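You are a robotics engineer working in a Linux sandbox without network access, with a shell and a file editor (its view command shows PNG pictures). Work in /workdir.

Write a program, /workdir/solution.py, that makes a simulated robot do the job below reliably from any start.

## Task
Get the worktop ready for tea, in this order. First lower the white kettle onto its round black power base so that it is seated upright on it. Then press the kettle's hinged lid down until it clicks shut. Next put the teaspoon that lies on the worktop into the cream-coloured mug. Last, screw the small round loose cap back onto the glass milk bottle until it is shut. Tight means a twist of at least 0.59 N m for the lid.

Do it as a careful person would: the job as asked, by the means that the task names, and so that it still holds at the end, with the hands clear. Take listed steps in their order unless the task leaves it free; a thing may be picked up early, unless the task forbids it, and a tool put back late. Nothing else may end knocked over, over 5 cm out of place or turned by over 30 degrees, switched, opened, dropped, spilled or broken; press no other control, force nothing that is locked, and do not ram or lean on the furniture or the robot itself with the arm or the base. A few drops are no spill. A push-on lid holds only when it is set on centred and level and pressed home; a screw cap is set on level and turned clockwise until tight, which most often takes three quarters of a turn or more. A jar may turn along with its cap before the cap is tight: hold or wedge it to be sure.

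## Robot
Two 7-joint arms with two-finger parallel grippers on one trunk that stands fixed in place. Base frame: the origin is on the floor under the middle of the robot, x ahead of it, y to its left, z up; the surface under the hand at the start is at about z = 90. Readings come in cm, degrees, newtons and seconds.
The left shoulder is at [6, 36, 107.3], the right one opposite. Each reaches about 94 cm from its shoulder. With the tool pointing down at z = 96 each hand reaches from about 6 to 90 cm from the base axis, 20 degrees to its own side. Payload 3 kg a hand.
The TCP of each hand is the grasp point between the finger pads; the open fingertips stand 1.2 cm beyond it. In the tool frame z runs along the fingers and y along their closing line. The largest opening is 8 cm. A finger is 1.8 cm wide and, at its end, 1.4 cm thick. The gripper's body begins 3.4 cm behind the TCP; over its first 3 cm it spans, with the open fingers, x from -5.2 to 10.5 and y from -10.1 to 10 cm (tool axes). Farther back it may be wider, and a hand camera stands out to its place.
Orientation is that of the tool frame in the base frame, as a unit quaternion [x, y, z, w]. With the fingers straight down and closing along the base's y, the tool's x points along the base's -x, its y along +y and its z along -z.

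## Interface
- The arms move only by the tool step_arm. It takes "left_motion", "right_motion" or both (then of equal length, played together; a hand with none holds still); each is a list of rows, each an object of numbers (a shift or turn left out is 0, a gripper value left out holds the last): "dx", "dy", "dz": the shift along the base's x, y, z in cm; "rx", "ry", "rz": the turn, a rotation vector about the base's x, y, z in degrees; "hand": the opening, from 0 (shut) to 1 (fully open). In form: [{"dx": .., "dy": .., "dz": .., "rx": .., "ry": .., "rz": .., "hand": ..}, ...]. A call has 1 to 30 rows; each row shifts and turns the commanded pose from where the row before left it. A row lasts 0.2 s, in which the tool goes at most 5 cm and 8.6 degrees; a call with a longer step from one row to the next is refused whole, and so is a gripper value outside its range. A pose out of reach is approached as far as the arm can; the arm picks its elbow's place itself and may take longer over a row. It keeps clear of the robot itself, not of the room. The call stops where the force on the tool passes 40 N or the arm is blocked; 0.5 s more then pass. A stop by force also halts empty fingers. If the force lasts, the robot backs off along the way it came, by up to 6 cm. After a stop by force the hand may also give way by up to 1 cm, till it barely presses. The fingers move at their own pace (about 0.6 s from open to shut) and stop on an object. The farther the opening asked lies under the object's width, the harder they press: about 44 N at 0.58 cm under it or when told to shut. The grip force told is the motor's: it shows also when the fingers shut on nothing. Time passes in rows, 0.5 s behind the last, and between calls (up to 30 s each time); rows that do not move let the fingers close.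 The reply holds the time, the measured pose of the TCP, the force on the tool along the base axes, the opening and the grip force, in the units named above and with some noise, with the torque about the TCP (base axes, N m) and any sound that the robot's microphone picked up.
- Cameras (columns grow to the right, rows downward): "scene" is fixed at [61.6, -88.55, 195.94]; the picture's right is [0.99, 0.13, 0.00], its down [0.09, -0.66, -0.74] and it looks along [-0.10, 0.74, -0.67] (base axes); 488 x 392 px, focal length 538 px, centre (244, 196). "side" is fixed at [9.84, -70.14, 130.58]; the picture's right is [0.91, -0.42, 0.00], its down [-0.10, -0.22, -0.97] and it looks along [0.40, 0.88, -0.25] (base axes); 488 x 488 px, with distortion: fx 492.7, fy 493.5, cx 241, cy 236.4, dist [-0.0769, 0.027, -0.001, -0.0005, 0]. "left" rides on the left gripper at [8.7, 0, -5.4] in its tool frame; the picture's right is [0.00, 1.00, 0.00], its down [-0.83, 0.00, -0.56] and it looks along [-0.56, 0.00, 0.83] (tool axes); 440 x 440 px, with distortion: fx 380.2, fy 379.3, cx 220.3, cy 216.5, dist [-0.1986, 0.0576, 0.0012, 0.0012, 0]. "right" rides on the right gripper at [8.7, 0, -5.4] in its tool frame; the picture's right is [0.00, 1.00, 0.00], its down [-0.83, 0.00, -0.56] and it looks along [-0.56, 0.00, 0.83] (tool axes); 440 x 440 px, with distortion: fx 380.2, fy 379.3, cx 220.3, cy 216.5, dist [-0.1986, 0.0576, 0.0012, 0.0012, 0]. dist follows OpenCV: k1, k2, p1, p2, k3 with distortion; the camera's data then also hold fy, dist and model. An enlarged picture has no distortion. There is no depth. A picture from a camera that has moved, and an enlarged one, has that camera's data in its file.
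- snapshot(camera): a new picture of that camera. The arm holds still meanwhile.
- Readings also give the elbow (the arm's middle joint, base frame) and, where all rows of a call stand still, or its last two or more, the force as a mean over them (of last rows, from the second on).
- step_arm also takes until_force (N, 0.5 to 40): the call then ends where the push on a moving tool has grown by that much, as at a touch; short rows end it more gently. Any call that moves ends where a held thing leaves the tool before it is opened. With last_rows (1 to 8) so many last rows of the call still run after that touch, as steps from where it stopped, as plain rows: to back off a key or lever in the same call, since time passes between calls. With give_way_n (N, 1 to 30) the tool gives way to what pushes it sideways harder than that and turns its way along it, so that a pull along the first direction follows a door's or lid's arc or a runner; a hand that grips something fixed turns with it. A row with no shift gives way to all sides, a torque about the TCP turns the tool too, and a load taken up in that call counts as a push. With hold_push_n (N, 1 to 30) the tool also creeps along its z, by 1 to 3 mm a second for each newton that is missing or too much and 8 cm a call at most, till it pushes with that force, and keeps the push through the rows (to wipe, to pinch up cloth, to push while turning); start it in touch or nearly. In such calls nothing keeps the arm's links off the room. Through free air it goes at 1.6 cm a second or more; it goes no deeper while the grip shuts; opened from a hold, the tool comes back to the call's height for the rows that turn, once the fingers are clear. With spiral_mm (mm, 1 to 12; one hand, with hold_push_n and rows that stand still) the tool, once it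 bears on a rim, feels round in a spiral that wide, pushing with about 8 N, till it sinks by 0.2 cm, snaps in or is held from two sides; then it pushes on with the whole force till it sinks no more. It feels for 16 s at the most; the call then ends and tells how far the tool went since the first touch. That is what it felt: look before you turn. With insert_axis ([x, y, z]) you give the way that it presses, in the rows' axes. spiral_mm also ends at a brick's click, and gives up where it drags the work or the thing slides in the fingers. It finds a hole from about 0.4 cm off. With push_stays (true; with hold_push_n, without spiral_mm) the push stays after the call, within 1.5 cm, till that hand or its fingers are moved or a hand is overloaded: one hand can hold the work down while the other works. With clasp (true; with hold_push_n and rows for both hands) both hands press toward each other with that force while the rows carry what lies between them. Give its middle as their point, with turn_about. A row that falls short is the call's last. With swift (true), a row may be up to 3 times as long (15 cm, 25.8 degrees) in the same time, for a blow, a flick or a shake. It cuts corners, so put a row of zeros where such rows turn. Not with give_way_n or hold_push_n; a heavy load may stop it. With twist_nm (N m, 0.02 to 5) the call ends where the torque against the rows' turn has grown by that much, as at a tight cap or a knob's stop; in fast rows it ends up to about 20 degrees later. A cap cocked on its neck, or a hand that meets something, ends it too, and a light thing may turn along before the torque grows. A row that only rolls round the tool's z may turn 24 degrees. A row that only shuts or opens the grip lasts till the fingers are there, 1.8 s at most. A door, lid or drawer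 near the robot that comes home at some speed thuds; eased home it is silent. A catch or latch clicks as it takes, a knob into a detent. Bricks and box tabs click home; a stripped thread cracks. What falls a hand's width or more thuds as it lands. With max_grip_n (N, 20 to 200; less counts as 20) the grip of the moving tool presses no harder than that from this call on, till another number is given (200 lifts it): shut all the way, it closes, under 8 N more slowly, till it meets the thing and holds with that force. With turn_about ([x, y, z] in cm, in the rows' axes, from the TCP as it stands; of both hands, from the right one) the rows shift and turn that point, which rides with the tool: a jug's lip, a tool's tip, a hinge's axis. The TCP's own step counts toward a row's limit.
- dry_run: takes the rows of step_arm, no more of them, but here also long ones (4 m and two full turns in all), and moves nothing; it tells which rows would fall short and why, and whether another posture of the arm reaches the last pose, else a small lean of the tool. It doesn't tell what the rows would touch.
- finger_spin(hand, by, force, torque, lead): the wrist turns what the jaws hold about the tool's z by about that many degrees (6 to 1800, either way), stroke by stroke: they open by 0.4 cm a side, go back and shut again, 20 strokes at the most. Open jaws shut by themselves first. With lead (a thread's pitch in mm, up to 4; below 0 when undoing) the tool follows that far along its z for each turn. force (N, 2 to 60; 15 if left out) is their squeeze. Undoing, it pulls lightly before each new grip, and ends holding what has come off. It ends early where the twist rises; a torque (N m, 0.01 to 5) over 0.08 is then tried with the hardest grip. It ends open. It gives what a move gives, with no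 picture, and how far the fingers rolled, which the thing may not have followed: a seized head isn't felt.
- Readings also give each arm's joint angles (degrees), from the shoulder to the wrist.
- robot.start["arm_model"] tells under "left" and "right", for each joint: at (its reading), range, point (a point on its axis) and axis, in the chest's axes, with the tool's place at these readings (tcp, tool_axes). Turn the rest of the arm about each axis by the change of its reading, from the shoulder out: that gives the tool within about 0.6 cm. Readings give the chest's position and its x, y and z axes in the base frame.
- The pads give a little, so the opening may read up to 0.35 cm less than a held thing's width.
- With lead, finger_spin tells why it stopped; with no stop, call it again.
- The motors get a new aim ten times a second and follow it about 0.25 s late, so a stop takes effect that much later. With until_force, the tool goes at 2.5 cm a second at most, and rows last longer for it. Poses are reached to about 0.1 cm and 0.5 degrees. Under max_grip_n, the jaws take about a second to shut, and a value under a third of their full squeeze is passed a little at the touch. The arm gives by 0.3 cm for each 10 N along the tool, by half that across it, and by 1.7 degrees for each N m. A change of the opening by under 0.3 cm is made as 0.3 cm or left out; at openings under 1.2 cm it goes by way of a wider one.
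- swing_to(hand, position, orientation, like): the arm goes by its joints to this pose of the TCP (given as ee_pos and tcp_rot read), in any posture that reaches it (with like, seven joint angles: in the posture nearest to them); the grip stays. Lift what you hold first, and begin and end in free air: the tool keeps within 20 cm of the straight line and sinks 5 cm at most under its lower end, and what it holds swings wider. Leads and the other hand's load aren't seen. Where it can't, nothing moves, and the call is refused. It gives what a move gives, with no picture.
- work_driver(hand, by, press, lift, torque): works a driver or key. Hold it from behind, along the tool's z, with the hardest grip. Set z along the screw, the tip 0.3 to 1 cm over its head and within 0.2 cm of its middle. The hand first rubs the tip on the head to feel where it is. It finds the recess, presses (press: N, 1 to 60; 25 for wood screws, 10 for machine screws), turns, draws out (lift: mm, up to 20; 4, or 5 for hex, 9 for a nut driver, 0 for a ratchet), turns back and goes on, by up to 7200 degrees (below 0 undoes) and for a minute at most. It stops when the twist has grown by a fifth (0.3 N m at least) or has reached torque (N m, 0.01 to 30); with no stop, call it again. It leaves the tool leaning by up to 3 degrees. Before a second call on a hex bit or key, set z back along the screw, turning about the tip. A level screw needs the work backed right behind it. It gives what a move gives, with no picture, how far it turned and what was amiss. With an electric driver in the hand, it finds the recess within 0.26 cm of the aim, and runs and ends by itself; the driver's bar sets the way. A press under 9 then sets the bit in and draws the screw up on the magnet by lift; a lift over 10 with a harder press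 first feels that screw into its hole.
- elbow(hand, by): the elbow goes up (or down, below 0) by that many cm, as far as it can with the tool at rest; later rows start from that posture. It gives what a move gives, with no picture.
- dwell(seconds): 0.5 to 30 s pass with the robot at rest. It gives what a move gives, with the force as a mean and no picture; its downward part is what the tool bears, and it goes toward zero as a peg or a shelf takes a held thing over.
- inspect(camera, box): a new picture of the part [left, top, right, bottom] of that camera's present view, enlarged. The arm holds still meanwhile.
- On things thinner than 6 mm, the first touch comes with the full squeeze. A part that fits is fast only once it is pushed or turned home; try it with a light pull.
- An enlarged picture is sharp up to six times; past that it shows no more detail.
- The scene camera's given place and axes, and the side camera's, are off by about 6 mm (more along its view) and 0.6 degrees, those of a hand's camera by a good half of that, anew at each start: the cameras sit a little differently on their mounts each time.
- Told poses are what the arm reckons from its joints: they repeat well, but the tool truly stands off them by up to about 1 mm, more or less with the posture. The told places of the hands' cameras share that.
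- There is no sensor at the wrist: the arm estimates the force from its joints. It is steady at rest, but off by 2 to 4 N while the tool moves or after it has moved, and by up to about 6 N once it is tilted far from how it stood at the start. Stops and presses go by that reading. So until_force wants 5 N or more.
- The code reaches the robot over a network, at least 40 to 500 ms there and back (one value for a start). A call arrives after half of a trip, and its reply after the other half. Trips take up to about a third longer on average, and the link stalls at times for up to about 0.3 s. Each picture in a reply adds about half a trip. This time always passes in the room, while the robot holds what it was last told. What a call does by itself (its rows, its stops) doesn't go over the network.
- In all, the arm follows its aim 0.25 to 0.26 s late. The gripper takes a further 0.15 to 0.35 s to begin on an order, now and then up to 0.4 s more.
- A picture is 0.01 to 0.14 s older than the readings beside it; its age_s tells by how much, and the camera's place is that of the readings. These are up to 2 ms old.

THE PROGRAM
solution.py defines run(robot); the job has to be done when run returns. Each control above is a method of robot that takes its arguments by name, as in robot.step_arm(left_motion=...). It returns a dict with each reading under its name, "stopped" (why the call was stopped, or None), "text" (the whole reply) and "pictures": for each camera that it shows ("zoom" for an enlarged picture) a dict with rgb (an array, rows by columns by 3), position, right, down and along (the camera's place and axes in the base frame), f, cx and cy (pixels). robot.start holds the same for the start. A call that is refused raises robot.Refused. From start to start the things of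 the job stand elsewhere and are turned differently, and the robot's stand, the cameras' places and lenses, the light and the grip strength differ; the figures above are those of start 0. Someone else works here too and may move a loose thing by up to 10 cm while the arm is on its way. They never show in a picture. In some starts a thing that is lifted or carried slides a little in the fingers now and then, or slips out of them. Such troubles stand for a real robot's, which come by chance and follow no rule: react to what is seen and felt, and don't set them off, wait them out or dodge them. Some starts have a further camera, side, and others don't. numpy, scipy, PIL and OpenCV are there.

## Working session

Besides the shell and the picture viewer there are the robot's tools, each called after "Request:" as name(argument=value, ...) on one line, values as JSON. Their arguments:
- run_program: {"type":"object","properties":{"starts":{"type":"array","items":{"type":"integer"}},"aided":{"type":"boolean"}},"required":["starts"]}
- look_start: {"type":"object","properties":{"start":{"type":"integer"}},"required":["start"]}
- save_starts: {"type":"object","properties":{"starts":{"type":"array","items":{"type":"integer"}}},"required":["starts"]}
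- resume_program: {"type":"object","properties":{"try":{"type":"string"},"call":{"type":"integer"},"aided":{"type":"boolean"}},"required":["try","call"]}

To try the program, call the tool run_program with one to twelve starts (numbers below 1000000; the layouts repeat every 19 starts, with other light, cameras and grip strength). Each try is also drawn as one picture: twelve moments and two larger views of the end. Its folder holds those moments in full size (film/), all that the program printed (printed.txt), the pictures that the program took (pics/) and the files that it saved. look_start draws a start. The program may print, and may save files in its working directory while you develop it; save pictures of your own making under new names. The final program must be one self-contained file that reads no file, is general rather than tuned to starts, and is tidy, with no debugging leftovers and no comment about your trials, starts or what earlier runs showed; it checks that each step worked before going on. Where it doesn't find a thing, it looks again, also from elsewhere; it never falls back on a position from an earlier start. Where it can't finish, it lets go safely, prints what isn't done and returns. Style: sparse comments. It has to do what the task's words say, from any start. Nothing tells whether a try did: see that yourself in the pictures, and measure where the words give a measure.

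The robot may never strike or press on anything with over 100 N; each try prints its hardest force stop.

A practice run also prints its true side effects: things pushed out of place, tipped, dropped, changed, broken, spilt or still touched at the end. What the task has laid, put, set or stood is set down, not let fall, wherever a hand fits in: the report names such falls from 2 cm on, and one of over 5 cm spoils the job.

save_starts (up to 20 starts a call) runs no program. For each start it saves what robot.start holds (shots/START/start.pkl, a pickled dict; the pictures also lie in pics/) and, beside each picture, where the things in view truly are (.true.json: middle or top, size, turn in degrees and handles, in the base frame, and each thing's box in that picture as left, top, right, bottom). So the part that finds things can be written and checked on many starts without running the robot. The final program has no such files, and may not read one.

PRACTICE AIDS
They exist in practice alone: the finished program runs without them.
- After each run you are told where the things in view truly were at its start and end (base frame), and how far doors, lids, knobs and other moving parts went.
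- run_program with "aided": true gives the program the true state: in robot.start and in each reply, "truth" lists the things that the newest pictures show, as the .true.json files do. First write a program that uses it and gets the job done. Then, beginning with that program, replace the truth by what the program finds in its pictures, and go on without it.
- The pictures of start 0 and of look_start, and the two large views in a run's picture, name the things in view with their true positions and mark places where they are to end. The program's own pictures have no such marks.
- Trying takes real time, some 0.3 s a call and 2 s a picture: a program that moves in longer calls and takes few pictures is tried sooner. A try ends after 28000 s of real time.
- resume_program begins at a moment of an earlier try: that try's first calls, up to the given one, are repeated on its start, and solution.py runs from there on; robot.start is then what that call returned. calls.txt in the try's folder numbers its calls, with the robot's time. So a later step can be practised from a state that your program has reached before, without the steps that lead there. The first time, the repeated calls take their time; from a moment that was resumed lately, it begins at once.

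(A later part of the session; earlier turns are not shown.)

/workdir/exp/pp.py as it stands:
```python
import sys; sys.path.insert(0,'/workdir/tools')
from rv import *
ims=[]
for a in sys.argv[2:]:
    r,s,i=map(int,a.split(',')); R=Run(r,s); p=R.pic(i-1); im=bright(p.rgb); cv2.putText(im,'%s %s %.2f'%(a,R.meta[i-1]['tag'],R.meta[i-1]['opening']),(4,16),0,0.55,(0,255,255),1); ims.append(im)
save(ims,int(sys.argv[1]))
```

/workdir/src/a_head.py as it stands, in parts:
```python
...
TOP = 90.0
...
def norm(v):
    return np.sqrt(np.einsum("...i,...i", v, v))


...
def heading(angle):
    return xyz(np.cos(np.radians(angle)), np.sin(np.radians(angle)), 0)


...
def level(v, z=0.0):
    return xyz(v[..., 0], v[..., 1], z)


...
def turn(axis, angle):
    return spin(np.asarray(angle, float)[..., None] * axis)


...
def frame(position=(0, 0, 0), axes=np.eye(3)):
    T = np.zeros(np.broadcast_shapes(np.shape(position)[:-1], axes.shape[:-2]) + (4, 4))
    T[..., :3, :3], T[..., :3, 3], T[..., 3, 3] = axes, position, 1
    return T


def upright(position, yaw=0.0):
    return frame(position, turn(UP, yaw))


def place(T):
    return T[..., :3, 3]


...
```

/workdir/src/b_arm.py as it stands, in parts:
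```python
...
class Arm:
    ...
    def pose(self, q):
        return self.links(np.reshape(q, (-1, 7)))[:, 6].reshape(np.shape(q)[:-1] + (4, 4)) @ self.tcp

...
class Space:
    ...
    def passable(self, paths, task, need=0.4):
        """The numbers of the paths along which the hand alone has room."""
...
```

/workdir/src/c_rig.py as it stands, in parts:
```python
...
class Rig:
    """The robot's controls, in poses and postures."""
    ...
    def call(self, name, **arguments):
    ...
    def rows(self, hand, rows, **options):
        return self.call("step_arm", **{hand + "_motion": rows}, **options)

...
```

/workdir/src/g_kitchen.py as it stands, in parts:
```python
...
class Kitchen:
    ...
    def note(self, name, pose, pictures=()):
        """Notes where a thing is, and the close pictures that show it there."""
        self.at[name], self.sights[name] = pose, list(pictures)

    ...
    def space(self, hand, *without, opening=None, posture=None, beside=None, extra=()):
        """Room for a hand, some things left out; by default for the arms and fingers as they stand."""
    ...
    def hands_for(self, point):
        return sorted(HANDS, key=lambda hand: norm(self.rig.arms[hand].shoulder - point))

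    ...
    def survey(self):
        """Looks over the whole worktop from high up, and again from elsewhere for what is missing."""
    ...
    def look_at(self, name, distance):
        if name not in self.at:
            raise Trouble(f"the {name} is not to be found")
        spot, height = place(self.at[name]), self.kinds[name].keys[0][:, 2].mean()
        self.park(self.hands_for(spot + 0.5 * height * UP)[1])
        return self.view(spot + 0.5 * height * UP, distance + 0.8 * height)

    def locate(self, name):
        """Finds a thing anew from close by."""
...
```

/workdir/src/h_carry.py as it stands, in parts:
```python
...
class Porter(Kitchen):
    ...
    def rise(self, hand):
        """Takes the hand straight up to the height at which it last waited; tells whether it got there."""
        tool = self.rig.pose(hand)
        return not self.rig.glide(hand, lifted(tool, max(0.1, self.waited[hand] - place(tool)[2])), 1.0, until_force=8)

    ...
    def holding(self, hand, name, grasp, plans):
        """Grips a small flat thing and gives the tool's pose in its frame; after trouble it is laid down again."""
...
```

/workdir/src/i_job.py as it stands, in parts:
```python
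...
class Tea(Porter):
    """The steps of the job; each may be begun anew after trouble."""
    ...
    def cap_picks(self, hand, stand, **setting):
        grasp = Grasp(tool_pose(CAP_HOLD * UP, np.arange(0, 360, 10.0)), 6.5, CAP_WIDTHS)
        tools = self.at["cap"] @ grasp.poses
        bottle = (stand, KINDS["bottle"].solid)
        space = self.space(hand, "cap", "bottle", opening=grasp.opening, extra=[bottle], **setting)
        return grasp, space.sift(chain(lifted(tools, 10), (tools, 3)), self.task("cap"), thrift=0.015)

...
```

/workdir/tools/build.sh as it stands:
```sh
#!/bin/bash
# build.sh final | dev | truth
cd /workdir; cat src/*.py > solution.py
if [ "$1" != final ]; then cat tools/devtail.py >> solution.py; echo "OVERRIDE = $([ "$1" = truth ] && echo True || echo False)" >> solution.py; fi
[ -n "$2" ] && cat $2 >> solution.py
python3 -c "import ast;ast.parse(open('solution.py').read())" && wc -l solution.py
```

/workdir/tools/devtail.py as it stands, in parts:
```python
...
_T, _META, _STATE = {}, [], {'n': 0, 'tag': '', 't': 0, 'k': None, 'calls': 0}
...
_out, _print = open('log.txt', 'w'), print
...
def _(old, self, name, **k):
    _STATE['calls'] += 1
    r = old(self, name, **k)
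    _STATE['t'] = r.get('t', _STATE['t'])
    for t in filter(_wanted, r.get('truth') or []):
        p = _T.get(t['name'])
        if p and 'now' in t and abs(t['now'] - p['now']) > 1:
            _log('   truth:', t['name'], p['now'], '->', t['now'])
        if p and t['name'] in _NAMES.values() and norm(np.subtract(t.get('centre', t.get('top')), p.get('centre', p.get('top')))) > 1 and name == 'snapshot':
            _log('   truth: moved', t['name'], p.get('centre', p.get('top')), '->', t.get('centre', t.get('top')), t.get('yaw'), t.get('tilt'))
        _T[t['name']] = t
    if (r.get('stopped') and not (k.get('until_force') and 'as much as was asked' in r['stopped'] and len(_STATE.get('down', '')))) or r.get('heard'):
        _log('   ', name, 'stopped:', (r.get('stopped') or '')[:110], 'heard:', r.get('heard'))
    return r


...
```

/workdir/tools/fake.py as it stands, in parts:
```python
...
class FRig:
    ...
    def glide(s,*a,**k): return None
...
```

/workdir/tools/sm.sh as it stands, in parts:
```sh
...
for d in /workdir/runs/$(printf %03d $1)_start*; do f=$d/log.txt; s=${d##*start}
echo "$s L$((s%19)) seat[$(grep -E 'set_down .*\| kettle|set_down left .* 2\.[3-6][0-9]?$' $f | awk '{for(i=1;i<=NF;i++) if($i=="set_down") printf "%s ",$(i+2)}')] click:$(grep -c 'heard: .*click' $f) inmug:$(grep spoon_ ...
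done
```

```bash
cd /workdir && for s in 100 101 102 103 104 105 106 107; do echo == $s; grep -E "DROP|truth: moved (teaspoon|mug)|find spoon|TROUBLE|carry spoon|grip " runs/047_start$s/log.txt | awk '{k=$0; sub(/^\[[^]]*\] */,"",k); if(k!=p) print k; p=k}' | sed -E 's/ +/ /g; s/truth: moved//' | cut -c1-130 | head -22; done
```

```text
== 100
find spoon 0.36 err [-0.02 -0.06 0. ] yaw 0.5 tilt 0
find spoon 0.60 err [ 0.11 -0.11 0. ] yaw 0.6 tilt 0
grip left 0.72 36.7 [57.9 17.48 91.55]
DROP from [ 50.07 35.93 106.71] width 0.72
TROUBLE dropped on purpose
find spoon 0.51 err [0.1 0.19 0.4 ] yaw -0.6 tilt 18
find spoon 0.62 err [ 0.07 -0.1 0.4 ] yaw -1.3 tilt 18
grip left 0.68 36.9 [50.78 28.25 91.56]
DROP from [ 42.71 40.49 108.24] width 0.68
TROUBLE dropped on purpose
find spoon 0.18 err [26.22 26.68 0. ] yaw -94.3 tilt 61 XXX
find spoon 0.12 err [ 0.15 80.18 0. ] yaw -73.1 tilt 61 XXX
find spoon 0.17 err [24.34 59.27 0. ] yaw 33.2 tilt 61 XXX
== 101
find spoon 0.41 err [-0.06 0.1 0. ] yaw 1.1 tilt 0
find spoon 0.61 err [ 0.02 -0. 0. ] yaw 0.2 tilt 0
grip right 0.0 31.8 [46.83 -8.65 92.03]
TROUBLE the right hand does not hold the spoon
find spoon 0.61 err [-0.26 0.21 0.3 ] yaw 0.9 tilt 13
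find spoon 0.62 err [-0.15 0.01 0.3 ] yaw 1.3 tilt 13
carry spoon right from [45.95 -0.69 90. ] yaw [-67. 112.] to [ 46.71 -22.06 90. ] entry [0. 0.] lifts [1 1 1 1 1 1 1 1 1 1 1 1] op
grip right 0.46 47.1 [46.55 -1.98 91.62]
find spoon 0.53 err [ 0.08 -0.11 0.1 ] yaw -0.3 tilt 5
grip right 0.7 46.9 [ 48.14 -25.32 91.59]
DROP from [ 57.1 -6.74 110.07] width 0.7
TROUBLE dropped on purpose
find spoon 0.50 err [-0.23 0.16 0.3 ] yaw 5.0 tilt 176
find spoon 0.58 err [-0.11 0.17 0.3 ] yaw 0.2 tilt 176
TROUBLE there is no way to take the spoon
find spoon 0.50 err [-0.31 0.26 0.3 ] yaw 1.9 tilt 176
find spoon 0.52 err [-0.14 0.15 0.3 ] yaw 0.7 tilt 176
TROUBLE there is no way to take the spoon
find spoon 0.41 err [-0.4 0.06 0.3 ] yaw 2.7 tilt 176
find spoon 0.67 err [0.06 0.05 0.3 ] yaw -0.7 tilt 176
TROUBLE there is no way to take the spoon
find spoon 0.45 err [-0.24 0.21 0.3 ] yaw 3.9 tilt 176
== 102
find spoon 0.46 err [0.04 0.22 0. ] yaw 1.5 tilt 0
find spoon 0.55 err [-0.09 0.09 0. ] yaw 0.7 tilt 0
grip right 0.65 46.1 [ 64.49 -23.42 91.32]
DROP from [ 47.66 -4.53 107.1 ] width 0.62
TROUBLE dropped on purpose
find spoon 0.21 err [1.73 4.85 7. ] yaw -90.7 tilt 43 XXX
find spoon 0.21 err [1.73 4.85 7. ] yaw -90.9 tilt 43 XXX
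find spoon 0.20 err [1.74 4.83 7. ] yaw -90.8 tilt 43 XXX
TROUBLE the spoon is not in the mug
find spoon 0.18 err [2.22 4.98 7. ] yaw -91.6 tilt 43 XXX
find spoon 0.19 err [1.91 4.95 7. ] yaw -91.0 tilt 43 XXX
find spoon 0.22 err [ 2.23 -4.35 7. ] yaw 68.9 tilt 43 XXX
TROUBLE the spoon is not in the mug
find spoon 0.20 err [2.26 5.28 7. ] yaw -88.2 tilt 43 XXX
find spoon 0.18 err [2.5 5.35 7. ] yaw -89.7 tilt 43 XXX
find spoon 0.17 err [2.07 5.86 7. ] yaw -91.7 tilt 43 XXX
TROUBLE the spoon is not in the mug
find spoon 0.17 err [1.69 5.56 7. ] yaw -90.1 tilt 43 XXX
find spoon 0.16 err [2.08 5.27 7. ] yaw -90.8 tilt 43 XXX
find spoon 0.19 err [2.06 5.72 7. ] yaw -92.1 tilt 43 XXX
TROUBLE the spoon is not in the mug
find spoon 0.16 err [2.15 4.95 7. ] yaw -90.9 tilt 43 XXX
== 103
find spoon 0.39 err [-0.14 -0.09 0. ] yaw 0.1 tilt 0
find spoon 0.52 err [-0.26 -0.07 0. ] yaw -0.2 tilt 0
grip left 0.0 27.4 [ 45.88 -23.03 91.53]
TROUBLE the left hand does not hold the spoon
find spoon 0.45 err [-0.37 0.04 0.3 ] yaw -0.2 tilt 13
find spoon 0.62 err [-0.3 -0.01 0.3 ] yaw 1.8 tilt 13
grip left 0.67 39.6 [ 45.78 -28.05 91.56]
DROP from [ 44.87 11.22 106.66] width 0.67
TROUBLE dropped on purpose
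find spoon 0.24 err [ -3.9 -42.29 0.7 ] yaw 117.4 tilt 18 XXX
find spoon 0.19 err [68.47 6.05 0.7 ] yaw 123.2 tilt 18 XXX
find spoon 0.20 err [68.42 5.92 0.7 ] yaw 117.4 tilt 18 XXX
TROUBLE the spoon is not in the mug
find spoon 0.25 err [ 0.75 -0.02 0.7 ] yaw -4.0 tilt 18
find spoon 0.41 err [-0.31 0.14 0.7 ] yaw -2.2 tilt 18
grip right 0.0 28.5 [35.61 15.13 91.33]
TROUBLE the right hand does not hold the spoon
find spoon 0.12 err [27.29 55.3 85.7 ] yaw 29.5 tilt 176 XXX
find spoon 0.13 err [95.04 49.77 85.7 ] yaw 55.0 tilt 176 XXX
find spoon 0.14 err [95.02 50.05 85.7 ] yaw 57.5 tilt 176 XXX
TROUBLE the spoon is not in the mug
find spoon 0.19 err [94.24 34.17 85.7 ] yaw 49.0 tilt 176 XXX
== 104
find spoon 0.48 err [-0.13 0.04 0. ] yaw -0.1 tilt 0
find spoon 0.51 err [-0.12 0.09 0. ] yaw -0.7 tilt 0
grip right 0.73 38.7 [41.83 9.68 91.59]
DROP from [ 48.73 5.35 101.26] width 0.73
TROUBLE dropped on purpose
find spoon 0.36 err [-0.23 0.01 0.3 ] yaw 1.6 tilt 13
find spoon 0.43 err [-0.13 0. 0.3 ] yaw 2.0 tilt 13
TROUBLE there is no way to take the spoon
find spoon 0.31 err [-0.15 0.04 0.3 ] yaw 0.9 tilt 13
find spoon 0.43 err [-0.12 -0.08 0.3 ] yaw 1.7 tilt 13
TROUBLE there is no way to take the spoon
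find spoon 0.27 err [-0.16 0.07 0.3 ] yaw 1.2 tilt 13
find spoon 0.43 err [-0.12 -0.01 0.3 ] yaw 1.4 tilt 13
TROUBLE there is no way to take the spoon
find spoon 0.33 err [-0.21 0.04 0.3 ] yaw 1.4 tilt 13
find spoon 0.37 err [-0.06 0.09 0.3 ] yaw 1.6 tilt 13
carry spoon right from [49.34 7.59 90. ] yaw [-108. 114.] to [ 46.77 -22.76 90. ] entry [0. 0.] lifts [11 11 11 11 8 8 8 8 8 8 8 8
grip right 0.42 39.2 [49.23 6.59 91.77]
find spoon 0.50 err [-0.06 -0.35 0.4 ] yaw -1.1 tilt 18
grip right 0.65 39.0 [ 45.57 -26.28 91.58]
DROP from [ 52.75 -14.73 103.09] width 0.65
TROUBLE dropped on purpose
== 105
find spoon 0.41 err [0.04 0.1 0. ] yaw 0.1 tilt 0
find spoon 0.67 err [-0.07 -0.15 0. ] yaw 0.1 tilt 0
grip left 0.7 48.7 [ 40.42 -20.5 91.64]
DROP from [ 43.73 -13.66 103.55] width 0.7
TROUBLE dropped on purpose
find spoon 0.43 err [-0.05 -0.3 0.4 ] yaw -1.5 tilt 18
find spoon 0.58 err [-0.13 -0.23 0.4 ] yaw -1.9 tilt 18
grip left 0.62 48.6 [ 41.74 -18.06 91.64]
DROP from [ 43.35 -12.75 106.88] width 0.62
TROUBLE dropped on purpose
find spoon 0.29 err [-0.13 0. 0.6 ] yaw 0.3 tilt 4
find spoon 0.46 err [ 0.08 -0.09 0.6 ] yaw 1.0 tilt 4
grip left 0.69 49.4 [ 36.38 -14.29 91.31]
DROP from [ 52.65 -0.2 111.15] width 0.69
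TROUBLE dropped on purpose
find spoon 0.32 err [ 0.3 -0.27 0. ] yaw 2.0 tilt 0
find spoon 0.40 err [-0.05 -0.13 0. ] yaw -0.2 tilt 0
TROUBLE there is no way to take the spoon
find spoon 0.38 err [ 0.05 -0.19 0. ] yaw -0.0 tilt 0
find spoon 0.49 err [ 0.01 -0.11 0. ] yaw 0.3 tilt 0
TROUBLE there is no way to take the spoon
find spoon 0.40 err [ 0.18 -0.26 0. ] yaw 0.5 tilt 0
== 106
find spoon 0.59 err [-0.07 0.08 0. ] yaw -0.0 tilt 0
find spoon 0.69 err [-0.14 -0.09 0. ] yaw 0.8 tilt 0
grip right 0.68 48.3 [50.37 -7. 91.59]
DROP from [ 57.93 4.87 103.1 ] width 0.68
TROUBLE dropped on purpose
find spoon 0.35 err [ 0.28 -0.16 0.3 ] yaw -0.2 tilt 176
find spoon 0.47 err [-0.2 0.49 0.3 ] yaw -2.0 tilt 176
TROUBLE there is no way to take the spoon
find spoon 0.37 err [0.23 0.04 0.3 ] yaw -0.8 tilt 176
find spoon 0.61 err [-0.03 0.75 0.3 ] yaw -2.0 tilt 176
TROUBLE there is no way to take the spoon
find spoon 0.31 err [-0.08 -0.02 0.3 ] yaw -1.3 tilt 176
find spoon 0.55 err [-0.05 0.04 0.3 ] yaw -2.0 tilt 176
TROUBLE there is no way to take the spoon
find spoon 0.38 err [-0.04 -0.14 0.3 ] yaw -1.3 tilt 176
find spoon 0.53 err [-0.12 0.3 0.3 ] yaw -2.3 tilt 176
TROUBLE there is no way to take the spoon
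find spoon 0.26 err [-0.09 -0.03 0.3 ] yaw -2.0 tilt 176
find spoon 0.46 err [-0.18 0.68 0.3 ] yaw -3.2 tilt 176
TROUBLE there is no way to take the spoon
find spoon 0.39 err [ 0.11 -0.01 0.3 ] yaw -3.2 tilt 176
find spoon 0.51 err [-0.18 0.71 0.3 ] yaw -2.2 tilt 176
== 107
find spoon 0.36 err [-0.08 -0.2 0. ] yaw -0.4 tilt 0
find spoon 0.70 err [-0.06 0.09 0. ] yaw -0.4 tilt 0
grip right 0.67 45.3 [58.7 -5.41 91.58]
DROP from [ 65.61 -4.42 101.61] width 0.67
TROUBLE dropped on purpose
find spoon 0.39 err [ 0.05 -0.04 0.3 ] yaw 1.1 tilt 13
find spoon 0.63 err [-0.22 0.26 0.3 ] yaw 0.9 tilt 13
carry spoon right from [68.98 -5.64 90. ] yaw [ 154. -126.] to [ 53.13 -10.45 90. ] entry [0. 0.] lifts [1 1 1 1 1 1 1 1 4 4 4 1] 
grip right 0.31 45.3 [69.9 -6.15 91.63]
find spoon 0.56 err [0. 0.27 0.3 ] yaw 1.3 tilt 13
grip left 0.64 45.1 [53.82 -7.1 91.62]
TROUBLE the left arm left its way: stopped (left hand): the held thing left the tool; the commanded pose is now the measured one
find spoon 0.43 err [ 0.12 -0.04 0.3 ] yaw -0.2 tilt 13
find spoon 0.47 err [ 0.15 -0.23 0.3 ] yaw -0.6 tilt 13
carry spoon right from [66.95 -4.63 90. ] yaw [-147. -151.] to [52.39 -3.91 90. ] entry [0. 0.] lifts [4 4 1 1 1 1 1 1 1 1 1 1] op
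grip right 0.42 45.6 [66.33 -4.73 91.36]
find spoon 0.59 err [-0.17 -0.05 0.3 ] yaw 1.9 tilt 13
grip left 0.59 45.1 [54.96 -2.34 91.65]
DROP from [ 61.02 0.53 101.65] width 0.59
TROUBLE dropped on purpose
find spoon 0.31 err [-0.32 0.03 0.4 ] yaw -3.0 tilt 18
find spoon 0.55 err [0.12 0.19 0.4 ] yaw -0.8 tilt 18
```

```bash
cd /workdir && n=0; for f in runs/0{2,3,4}*/log.txt; do if grep -q "== cap_bottle" $f; then n=$((n+1)); t=$(awk '/===== cap_bottle/{p=1} /===== return_bottle/{p=0} p&&/TROUBLE/' $f | sed 's/.*TROUBLE//' | cut -c1-70 | tr '\n' '|'); [ -n "$t" ] && echo "$f $t" | cut -c1-200; fi; done; echo total $n; for f in $(grep -l "left the tool" runs/0{2,3,4}*/log.txt); do awk -v f=$f '/===== cap_bottle/{p=1} p&&/left the tool heard/{print f; print g; print; c=3} /\] grip/{g=$0} c&&/find cap/{print; c--}' $f | sed -E 's/ +/ /g' | cut -c1-140; done
```

```text
runs/026_start12/log.txt  there is no way to turn the cap|
runs/035_start10/log.txt  the bottle is no longer where it was| the bottle is no longer where it was|
runs/045_start2001/log.txt  the cap does not sit well in the fingers|
runs/045_start2003/log.txt  the right arm left its way: stopped (right hand): the held thing left|
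runs/045_start2005/log.txt  the bottle slid in the fingers|
runs/045_start2006/log.txt  the bottle slid in the fingers|
total 35
```

```bash
cd /workdir && for s in 2001 2003; do echo == $s; awk '/===== cap_bottle/{p=1} p' runs/045_start$s/log.txt | grep -E "cap|grip|stopped|set_down|reach" | sed -E 's/ +/ /g' | cut -c1-150 | head -24; done
```

```text
== 2001
[312.2 #177 p44] ===== cap_bottle
[315.9 #179 p44] reach left n 237 score 8.6 [ -6. -15. 2. 95. 8. 115. 23.] off 0.6
[319.3 #182 p45] reach left n 215 score 7.0 [-13. 3. 8. 80. 16. 91. 26.] off 7.1
[322.1 #185 p46] reach left n 189 score 6.8 [ 5. -18. 22. 87. 23. 112. 55.] off 0.3
[326.2 #188 p47] reach right n 161 score 5.8 [ 6. -22. -4. 95. 19. 107. -6.] off 0.3
[328.8 #191 p48] reach right n 397 score 8.6 [ 2. -6. -8. 90. 10. 121. -18.] off 1.1
[329.9 #193 p49] find cap 0.68 at [ 54.75 -17.09 90. -0.59]
[342.0 #196 p49] reach right n 658 score 7.5 [-26. 9. 35. 110. 19. 84. 18.] off 1.9
[343.1 #198 p50] find cap 0.73 at [ 54.93 -17.09 90. -0.59]
[346.9 #200 p50] reach right n 319 score 6.1 [-22. -0. 33. 82. 35. 97. 45.] off 1.2
[383.0 #206 p51] reach right n 341 score 3.9 [ 29. 9. -16. 119. 94. 55. -122.] off 4.8
[392.3 #213 p53] grip right 4.27 40.2 [ 68.33 -1.73 106.04]
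[405.1 #220 p53] set_down right 0.00 [-0.7, -0.4, -5.8] [0.28, -0.28, -0.15] 4.27
[422.2 #230 p53] reach right n 1 score 2.4 [ 16. 27. 64. 141. -100. 109. -28.] off 2.4
[431.9 #237 p55] grip right 6.93 40.0 [44.4 -0.26 96.62]
[439.0 #240 p55] reach left n 47 score 4.4 [ 24. 39. 32. 77. -21. 70. 97.] off 2.0
[440.0 #242 p56] confirm cap 0.56 at [ 54.95 -17.06 90. -0.59]
[446.7 #244 p56] set_down left -0.07 [-0.7, 0.0, -0.4] [0.2, 0.04, -0.11] 6.47
[449.2 #246 p56] grip left 4.23 39.6 [ 54.97 -17.08 91.4 ]
[458.6 #251 p57] reach left n 111 score 4.8 [ 24. -5. 18. 113. 2. 72. 92.] off 5.0
[459.7 #253 p58] cap_is_held [0.24 0.2 0.24 0.2 0.12 0.09 0.06 0.03 0.1 ] at [ 44.83 -0.52 113.38 10.05]
[464.3 #257 p58] reach left n 1 score 4.4 [ 24. 39. 32. 77. -21. 70. 97.] off 1.8
[472.6 #259 p58] step_arm stopped: stopped in row 18 (left hand): the force on the tool changed by as much as was asked; the commanded pose now l hear
[482.5 #263 p58] TROUBLE the cap does not sit well in the fingers
== 2003
[656.9 #353 p85] ===== cap_bottle
[663.5 #356 p85] reach left n 283 score 8.2 [ 7. -13. 9. 100. -19. 115. -6.] off 0.3
[666.8 #359 p86] reach left n 329 score 6.8 [ 9. 3. 0. 78. -34. 88. -55.] off 4.0
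[670.5 #362 p87] reach left n 263 score 8.1 [ -6. -6. 30. 76. -17. 111. -80.] off 1.8
[673.9 #365 p88] reach left n 256 score 7.8 [-10. -16. 40. 108. -26. 60. -85.] off 1.5
[676.9 #368 p89] reach right n 382 score 8.3 [-26. -11. 29. 92. 21. 118. 17.] off 0.7
[678.0 #370 p90] find cap 0.75 at [ 54.9 -12.04 90. -0.31]
[691.3 #374 p90] reach right n 600 score 7.6 [ -1. 6. 20. 108. 12. 83. 10.] off 4.5
[692.4 #376 p91] find cap 0.66 at [ 54.98 -12.07 90. -0.31]
[694.0 #377 p91] reach right n 332 score 6.6 [-9. -2. 25. 93. 24. 84. 27.] off 3.1
[724.0 #383 p92] reach left n 416 score 3.9 [ -3. 45. 21. 67. 56. 81. -108.] off 1.2
[733.9 #390 p94] grip left 4.29 44.9 [ 72.48 -3.97 105.99]
[746.2 #397 p94] set_down left 0.03 [-2.4, -4.2, -3.3] [0.46, 0.07, 0.23] 4.26
[759.4 #404 p94] reach left n 1 score 1.0 [ 13. 4. -16. 154. 113. 79. 21.] off 5.1
[769.3 #411 p96] grip left 7.1 44.9 [55.04 13.35 96.15]
[775.5 #414 p96] reach right n 471 score 4.7 [ 13. 3. 13. 124. -1. 53. -103.] off 7.8
[776.6 #416 p97] confirm cap 0.48 at [ 55.07 -12.04 90. -0.31]
[783.0 #418 p97] set_down right -0.04 [-0.8, -2.3, 0.7] [0.32, -0.09, -0.03] 6.5
[786.0 #420 p97] grip right 4.26 45.1 [ 55.05 -12.03 91.43]
[793.8 #424 p98] swing_to stopped: stopped (right hand): the held thing left the tool; the commanded pose is now the measured one heard: thud
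[800.5 #428 p98] TROUBLE the right arm left its way: stopped (right hand): the held thing left the tool; the commanded pose is now the measured one
cap_bottle: the right arm left its way: stopped (right hand): the held thing left the tool; the commanded pose is now the measured one
[800.5 #428 p98] ===== cap_bottle
[813.8 #434 p98] reach left n 290 score 8.3 [-10. -16. -5. 102. 8. 109. 13.] off 0.2
```

```bash
cd /workdir && python3 exp/pp.py 3 45,2001,57 45,2001,58 45,2003,98; grep -E "find cap|cap_is_held" runs/045_start200[13]/log.txt | cut -c1-170 | sed -E 's/ +/ /g'; grep -h cap_is_held runs/04[045]*/log.txt | sed -E 's/.*cap_is_held \[([^]]*)\].*/\1/' | awk '{m=-1; for(i=1;i<=NF;i++) if($i>m) m=$i; printf "%s ",m}'
```

```text
runs/045_start2001/log.txt:[ 23.9 #23 p8] find cap 0.54 at [ 54.98 -16.77 90. -0.59]
runs/045_start2001/log.txt:[227.2 #140 p38] find cap 0.71 at [ 54.98 -17.27 90. -0.59]
runs/045_start2001/log.txt:[329.9 #193 p49] find cap 0.68 at [ 54.75 -17.09 90. -0.59]
runs/045_start2001/log.txt:[343.1 #198 p50] find cap 0.73 at [ 54.93 -17.09 90. -0.59]
runs/045_start2001/log.txt:[459.7 #253 p58] cap_is_held [0.24 0.2 0.24 0.2 0.12 0.09 0.06 0.03 0.1 ] at [ 44.83 -0.52 113.38 10.05]
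runs/045_start2001/log.txt:[509.3 #283 p63] find cap 0.67 at [ 54.96 -17.03 90. -0.59]
runs/045_start2001/log.txt:[521.4 #288 p64] find cap 0.73 at [ 54.91 -17.15 90. -0.59]
runs/045_start2001/log.txt:[577.3 #318 p70] cap_is_held [0.36 0.48 0.52 0.34 0.28 0.24 0.14 0.1 0.09] at [ 44.37 -0.26 113.45 100.04]
runs/045_start2003/log.txt:[ 22.7 #22 p8] find cap 0.64 at [ 55.18 -12.03 90. -0.31]
runs/045_start2003/log.txt:[110.0 #57 p17] find cap 0.72 at [ 54.98 -12.09 90. -0.31]
runs/045_start2003/log.txt:[207.8 #100 p25] find cap 0.74 at [ 55.08 -11.97 90. -0.31]
runs/045_start2003/log.txt:[420.1 #223 p55] find cap 0.74 at [ 55.2 -11.87 90. -0.31]
runs/045_start2003/log.txt:[582.9 #320 p79] find cap 0.69 at [ 55.13 -12.07 90. -0.31]
runs/045_start2003/log.txt:[678.0 #370 p90] find cap 0.75 at [ 54.9 -12.04 90. -0.31]
runs/045_start2003/log.txt:[692.4 #376 p91] find cap 0.66 at [ 54.98 -12.07 90. -0.31]
runs/045_start2003/log.txt:[827.9 #448 p103] find cap 0.64 at [57.33 -7.71 90. -0.26]
runs/045_start2003/log.txt:[842.2 #454 p104] find cap 0.80 at [56.98 -7.75 90. -0.26]
runs/045_start2003/log.txt:[907.9 #487 p110] cap_is_held [0.48 0.4 0.24 0.13 0.22 0.18 0.11 0.04 0.07] at [ 55.38 12.6 113.32 10.02]
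0.27 0.54 0.43 0.47 0.52 0.47 0.53 0.43 0.38 0.56 0.48 0.41 0.36 0.46 0.4 0.57 0.4 0.41 0.55 0.24 0.52 0.46 0.48 0.48 0.45 0.54 0.4 0.4 0.43 
```

View /workdir/viz/a.png

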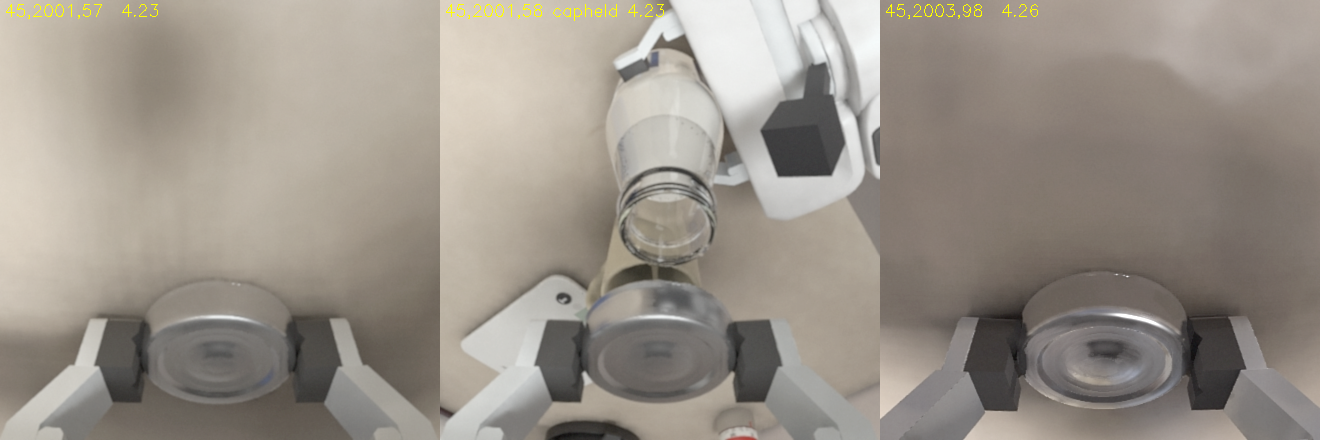

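```bash
cd /workdir && cat > extra/cap_drop.py <<'EOF'


def _run(robot):
    np.random.seed(int(1000 * abs(robot.start['left_ee_pos'][0] + robot.start['right_joint angles'][2])) % 99991)
    tea = Tea(Rig(robot)); rig = tea.rig
    tea.survey()
    home = place(tea.at['cap'])
    for k in range(7):
        try:
            tea.locate('cap')
            hand = tea.hands_for(place(tea.at['cap']))[0]
            grasp, plans = tea.cap_picks(hand, tea.at['bottle'])
            with tea.holding(hand, 'cap', grasp, plans) as held:
                t0 = _T['lid'].get('tilt')
                tea.rise(hand)
                h = np.random.uniform(8, 24)
                tool = rig.pose(hand)
                goal = frame(level(home + [-3, 0, 0], TOP + h), turn(heading(np.random.uniform(0, 360)), np.random.uniform(0, 12)) @ tool[:3, :3])
                if tea.space(hand).passable(goal[None, None], None).size:
                    rig.glide(hand, goal, until_force=8)
                p = place(rig.pose(hand))
                a = np.random.uniform(0, 360); v = 1.2 * heading(a)
                rig.rows(hand, [dict(dx=v[0], dy=v[1], hand=0.9)] * 4 + [{}] * 5)
                rig.call('dwell', seconds=1.5)
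            tea.note('cap', upright(level(p, TOP)))
            tea.look_at('cap', 40)
            t = _T['lid']
            _print('h %.0f' % (p[2] - TOP), 'tilt', t0, '->', t.get('tilt'), 'moved %.0f' % norm(level(np.array(t['centre']) - p)), 'z', t['centre'][2])
            tea.note('cap', upright(level(np.array(t['centre']), TOP)))
        except Trouble as e:
            _print('trouble', e)
            break
EOF
tools/build.sh dev extra/cap_drop.py
```

```text
2184 solution.py
```

Request:
run_program(starts=[108,111,112,114,116], aided=true)

```text
start 108: the program ran to its end; ended at 270 s after 151 calls; force stops 0; side effects: milk bottle/cap was dropped, not set down; picture: runs/048_start108/film.png
truly, at the start (base frame, cm): kettle middle [52.4, 41.2, 99.8], turned -63.0 degrees; kettle base top [92.6, 44.6, 91.7], turned 120.0 degrees; kettle lid middle [53.4, 39.3, 115.6], turned to 81.8 degrees (shut 0.0, open 82.0); teaspoon middle [48.8, -25.5, 90.7], turned 142.0 degrees; mug middle [59.3, 8.6, 94.7], turned -114.0 degrees; glass milk bottle middle [82.8, 0.5, 99.4], turned -81.0 degrees; kettle switch middle [44.9, 34.6, 92.2], turned to 0.0 degrees (shut 0.0, open 14.0); lid middle [60.0, -17.0, 90.6], turned -90.0 degrees
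truly, at the end (base frame, cm): kettle middle [52.4, 41.2, 99.8], turned -63.0 degrees; kettle base top [92.6, 44.6, 91.7], turned 120.0 degrees; kettle lid middle [53.4, 39.3, 115.6], turned to 81.8 degrees (shut 0.0, open 82.0); teaspoon middle [48.5, -25.2, 90.7], turned 143.0 degrees; mug middle [59.3, 8.6, 94.7], turned -114.0 degrees; glass milk bottle middle [82.8, 0.5, 99.4], turned -81.0 degrees; lid middle [57.1, -18.7, 90.6], turned -153.0 degrees; kitchen scale tare button middle [71.9, 9.5, 91.9], slid to -0.0 (shut 0.0, open 0.2)
truly, parts that move: kettle lid turns from 0 (shut) to 82 (open) degrees: 81.8 at the start, 81.8 to 81.8 on the way, 81.8 at the end; kettle switch turns from 0 (shut) to 14 (open) degrees: 0 at the start, 0 to 0 on the way, 0 at the end; dial turns from 0 (shut) to 355 (open) degrees: 0 at the start, 0 to 0 on the way, 0 at the end; kitchen scale tare button slides from 0 (shut) to 2 (open) mm: -0 at the start, -0 to -0 on the way, -0 at the end; top drawer slides from 0 (shut) to 475 (open) mm: 0 at the start, 0 to 0 on the way, 0 at the end; second drawer slides from 0 (shut) to 475 (open) mm: 0 at the start, 0 to 0 on the way, 0 at the end; third drawer slides from 0 (shut) to 475 (open) mm: 0 at the start, 0 to 0 on the way, 0 at the end
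h 12 tilt 0 -> 0 moved 3 z 90.6
h 14 tilt 0 -> 176 moved 10 z 90.8
h 13 tilt 174 -> 180 moved 8 z 90.6
h 15 tilt 180 -> 180 moved 2 z 90.6
h 22 tilt 180 -> 0 moved 10 z 90.6
h 20 tilt 0 -> 0 moved 2 z 90.6
h 20 tilt 0 -> 180 moved 2 z 90.6

start 111: the program ran to its end; ended at 267 s after 154 calls; force stops 0; side effects: milk bottle/cap was dropped, not set down; picture: runs/048_start111/film.png
truly, at the start (base frame, cm): kettle middle [44.4, 37.2, 99.8], turned 43.0 degrees; kettle base top [83.7, 36.5, 91.7], turned 176.0 degrees; kettle lid middle [45.9, 38.7, 115.6], turned to 81.8 degrees (shut 0.0, open 82.0); teaspoon middle [42.4, -10.1, 90.7], turned 4.0 degrees; mug middle [39.8, 4.0, 94.7], turned -152.0 degrees; glass milk bottle middle [65.9, -9.5, 99.4], turned -168.0 degrees; kettle switch middle [52.8, 31.8, 92.2], turned to 0.0 degrees (shut 0.0, open 14.0); dial middle [64.0, 48.0, 94.8], turned to 0.0 degrees (shut 0.0, open 355.0); kitchen timer middle [64.0, 48.0, 91.7], turned -75.0 degrees
truly, at the end (base frame, cm): kettle middle [44.4, 37.2, 99.8], turned 43.0 degrees; kettle base top [83.7, 36.5, 91.7], turned 176.0 degrees; kettle lid middle [45.9, 38.7, 115.6], turned to 81.8 degrees (shut 0.0, open 82.0); teaspoon middle [42.4, -10.1, 90.7], turned 4.0 degrees; mug middle [39.8, 4.0, 94.7], turned -152.0 degrees; glass milk bottle middle [65.9, -9.5, 99.4], turned -168.0 degrees; lid middle [48.2, -16.3, 90.6], turned -89.0 degrees; crockery cupboard light button middle [78.4, -3.0, 140.6], slid to -0.0 (shut 0.0, open 0.2); kitchen scale tare button middle [61.9, 9.5, 91.9], slid to -0.0 (shut 0.0, open 0.2); washing up bowl middle [77.5, -36.0, 97.5], turned -90.0 degrees
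truly, parts that move: kettle lid turns from 0 (shut) to 82 (open) degrees: 81.8 at the start, 81.8 to 81.8 on the way, 81.8 at the end; kettle switch turns from 0 (shut) to 14 (open) degrees: 0 at the start, 0 to 0 on the way, 0 at the end; dial turns from 0 (shut) to 355 (open) degrees: 0 at the start, 0 to 0 on the way, 0 at the end; crockery cupboard light button slides from 0 (shut) to 2 (open) mm: -0 at the start, -0 to -0 on the way, -0 at the end; kitchen scale tare button slides from 0 (shut) to 2 (open) mm: -0 at the start, -0 to -0 on the way, -0 at the end; left crockery cupboard door turns from 0 (shut) to 108 (open) degrees: 0 at the start, 0 to 0 on the way, 0 at the end; top drawer slides from 0 (shut) to 475 (open) mm: 0 at the start, 0 to 0 on the way, 0 at the end
h 13 tilt 0 -> 180 moved 2 z 90.6
h 21 tilt 180 -> 180 moved 1 z 90.6
h 17 tilt 180 -> 0 moved 4 z 90.6
h 16 tilt 0 -> 180 moved 1 z 90.6
h 23 tilt 177 -> 0 moved 7 z 90.6
h 15 tilt 0 -> 180 moved 2 z 90.6
h 10 tilt 180 -> 180 moved 1 z 90.6

start 112: the program ran to its end; ended at 282 s after 151 calls; force stops 0; side effects: milk bottle/cap was dropped, not set down; picture: runs/048_start112/film.png
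truly, at the start (base frame, cm): kettle middle [43.4, 36.3, 99.8], turned -4.0 degrees; kettle base top [94.5, 41.4, 91.7], turned 133.0 degrees; kettle lid middle [45.6, 36.2, 115.6], turned to 81.8 degrees (shut 0.0, open 82.0); teaspoon middle [44.8, -7.4, 90.7], turned 48.0 degrees; mug middle [46.3, 6.6, 94.7], turned 77.0 degrees; glass milk bottle middle [69.9, -4.6, 99.4], turned -118.0 degrees
truly, at the end (base frame, cm): kettle middle [43.4, 36.3, 99.8], turned -4.0 degrees; kettle base top [94.5, 41.4, 91.7], turned 133.0 degrees; kettle lid middle [45.6, 36.2, 115.6], turned to 81.8 degrees (shut 0.0, open 82.0); teaspoon middle [44.8, -7.4, 90.7], turned 48.0 degrees; mug middle [46.3, 6.6, 94.7], turned 77.0 degrees; glass milk bottle middle [69.9, -4.6, 99.4], turned -118.0 degrees; lid middle [48.1, -15.4, 90.6], turned -71.0 degrees
truly, parts that move: kettle lid turns from 0 (shut) to 82 (open) degrees: 81.8 at the start, 81.8 to 81.8 on the way, 81.8 at the end; dial turns from 0 (shut) to 355 (open) degrees: 0 at the start, 0 to 0 on the way, 0 at the end; kettle switch turns from 0 (shut) to 14 (open) degrees: 0 at the start, 0 to 0 on the way, 0 at the end; kitchen scale tare button slides from 0 (shut) to 2 (open) mm: -0 at the start, -0 to -0 on the way, -0 at the end; top drawer slides from 0 (shut) to 475 (open) mm: 0 at the start, 0 to 0 on the way, 0 at the end; second drawer slides from 0 (shut) to 475 (open) mm: 0 at the start, 0 to 0 on the way, 0 at the end; third drawer slides from 0 (shut) to 475 (open) mm: 0 at the start, 0 to 0 on the way, 0 at the end
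h 10 tilt 0 -> 0 moved 1 z 90.6
h 23 tilt 0 -> 0 moved 2 z 90.6
h 22 tilt 0 -> 0 moved 1 z 90.6
h 21 tilt 0 -> 0 moved 2 z 90.6
h 10 tilt 0 -> 0 moved 1 z 90.6
h 9 tilt 0 -> 0 moved 2 z 90.6
h 17 tilt 0 -> 180 moved 2 z 90.6

start 114: the program ran to its end; ended at 270 s after 150 calls; force stops 0; side effects: milk bottle/cap was dropped, not set down; picture: runs/048_start114/film.png
truly, at the start (base frame, cm): kettle middle [48.3, 34.6, 99.8], turned 114.0 degrees; kettle base top [85.2, 36.8, 91.7], turned 149.0 degrees; kettle lid middle [47.4, 36.5, 115.6], turned to 81.8 degrees (shut 0.0, open 82.0); teaspoon middle [44.7, -17.2, 90.7], turned -94.0 degrees; mug middle [41.9, 8.4, 94.7], turned -83.0 degrees; glass milk bottle middle [71.6, 1.5, 99.4], turned 88.0 degrees; crockery cupboard light button middle [83.4, -3.0, 140.6], slid to -0.0 (shut 0.0, open 0.2)
truly, at the end (base frame, cm): kettle middle [48.3, 34.6, 99.8], turned 114.0 degrees; kettle base top [85.2, 36.8, 91.7], turned 149.0 degrees; kettle lid middle [47.4, 36.5, 115.6], turned to 81.8 degrees (shut 0.0, open 82.0); teaspoon middle [44.7, -17.2, 90.7], turned -94.0 degrees; mug middle [41.9, 8.4, 94.7], turned -83.0 degrees; glass milk bottle middle [71.6, 1.5, 99.4], turned 88.0 degrees; lid middle [52.3, -15.4, 90.6], turned 144.0 degrees; crockery cupboard light button middle [83.4, -3.0, 140.6], slid to -0.0 (shut 0.0, open 0.2)
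truly, parts that move: kettle lid turns from 0 (shut) to 82 (open) degrees: 81.8 at the start, 81.8 to 81.8 on the way, 81.8 at the end; crockery cupboard light button slides from 0 (shut) to 2 (open) mm: -0 at the start, -0 to -0 on the way, -0 at the end; kitchen scale tare button slides from 0 (shut) to 2 (open) mm: -0 at the start, -0 to -0 on the way, -0 at the end; top drawer slides from 0 (shut) to 475 (open) mm: 0 at the start, 0 to 0 on the way, 0 at the end; second drawer slides from 0 (shut) to 475 (open) mm: 0 at the start, 0 to 0 on the way, 0 at the end
h 9 tilt 0 -> 0 moved 4 z 90.6
h 10 tilt 0 -> 0 moved 3 z 90.6
h 23 tilt 0 -> 180 moved 10 z 90.6
h 20 tilt 179 -> 180 moved 2 z 90.6
h 12 tilt 179 -> 180 moved 2 z 90.6
h 23 tilt 180 -> 180 moved 2 z 90.6
h 13 tilt 180 -> 180 moved 2 z 90.6

start 116: the program ran to its end; ended at 269 s after 153 calls; force stops 0; side effects: milk bottle/cap was dropped, not set down; picture: runs/048_start116/film.png
truly, at the start (base frame, cm): kettle middle [42.5, 32.9, 99.8], turned 3.0 degrees; kettle base top [92.0, 57.0, 91.7], turned -136.0 degrees; kettle lid middle [44.7, 33.1, 115.6], turned to 81.8 degrees (shut 0.0, open 82.0); teaspoon middle [42.9, 2.0, 90.7], turned -35.0 degrees; mug middle [37.7, 16.4, 94.7], turned -118.0 degrees; glass milk bottle middle [65.6, 6.2, 99.4], turned 92.0 degrees
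truly, at the end (base frame, cm): kettle middle [42.5, 32.9, 99.8], turned 3.0 degrees; kettle base top [92.0, 57.0, 91.7], turned -136.0 degrees; kettle lid middle [44.7, 33.1, 115.6], turned to 81.8 degrees (shut 0.0, open 82.0); teaspoon middle [42.9, 2.0, 90.7], turned -35.0 degrees; mug middle [37.7, 16.4, 94.7], turned -118.0 degrees; glass milk bottle middle [65.6, 6.2, 99.4], turned 92.0 degrees; lid middle [45.9, -4.4, 90.6], turned 37.0 degrees; kettle switch middle [45.4, 23.4, 92.2], turned to 0.0 degrees (shut 0.0, open 14.0); crockery cupboard light button middle [78.4, 7.0, 140.6], slid to -0.0 (shut 0.0, open 0.2); washing up bowl middle [77.5, -26.0, 97.5], turned -90.0 degrees; kitchen scale tare button middle [61.9, 19.5, 91.9], slid to -0.0 (shut 0.0, open 0.2)
truly, parts that move: kettle lid turns from 0 (shut) to 82 (open) degrees: 81.8 at the start, 81.8 to 81.8 on the way, 81.8 at the end; crockery cupboard light button slides from 0 (shut) to 2 (open) mm: -0 at the start, -0 to -0 on the way, -0 at the end; kettle switch turns from 0 (shut) to 14 (open) degrees: 0 at the start, 0 to 0 on the way, 0 at the end; kitchen scale tare button slides from 0 (shut) to 2 (open) mm: -0 at the start, -0 to -0 on the way, -0 at the end; top drawer slides from 0 (shut) to 475 (open) mm: 0 at the start, 0 to 0 on the way, 0 at the end
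h 9 tilt 0 -> 0 moved 2 z 90.6
h 22 tilt 0 -> 0 moved 2 z 90.6
h 20 tilt 0 -> 180 moved 4 z 90.6
h 18 tilt 179 -> 180 moved 1 z 90.6
h 19 tilt 179 -> 0 moved 8 z 90.6
h 23 tilt 0 -> 0 moved 2 z 90.6
h 11 tilt 0 -> 180 moved 3 z 90.6
```

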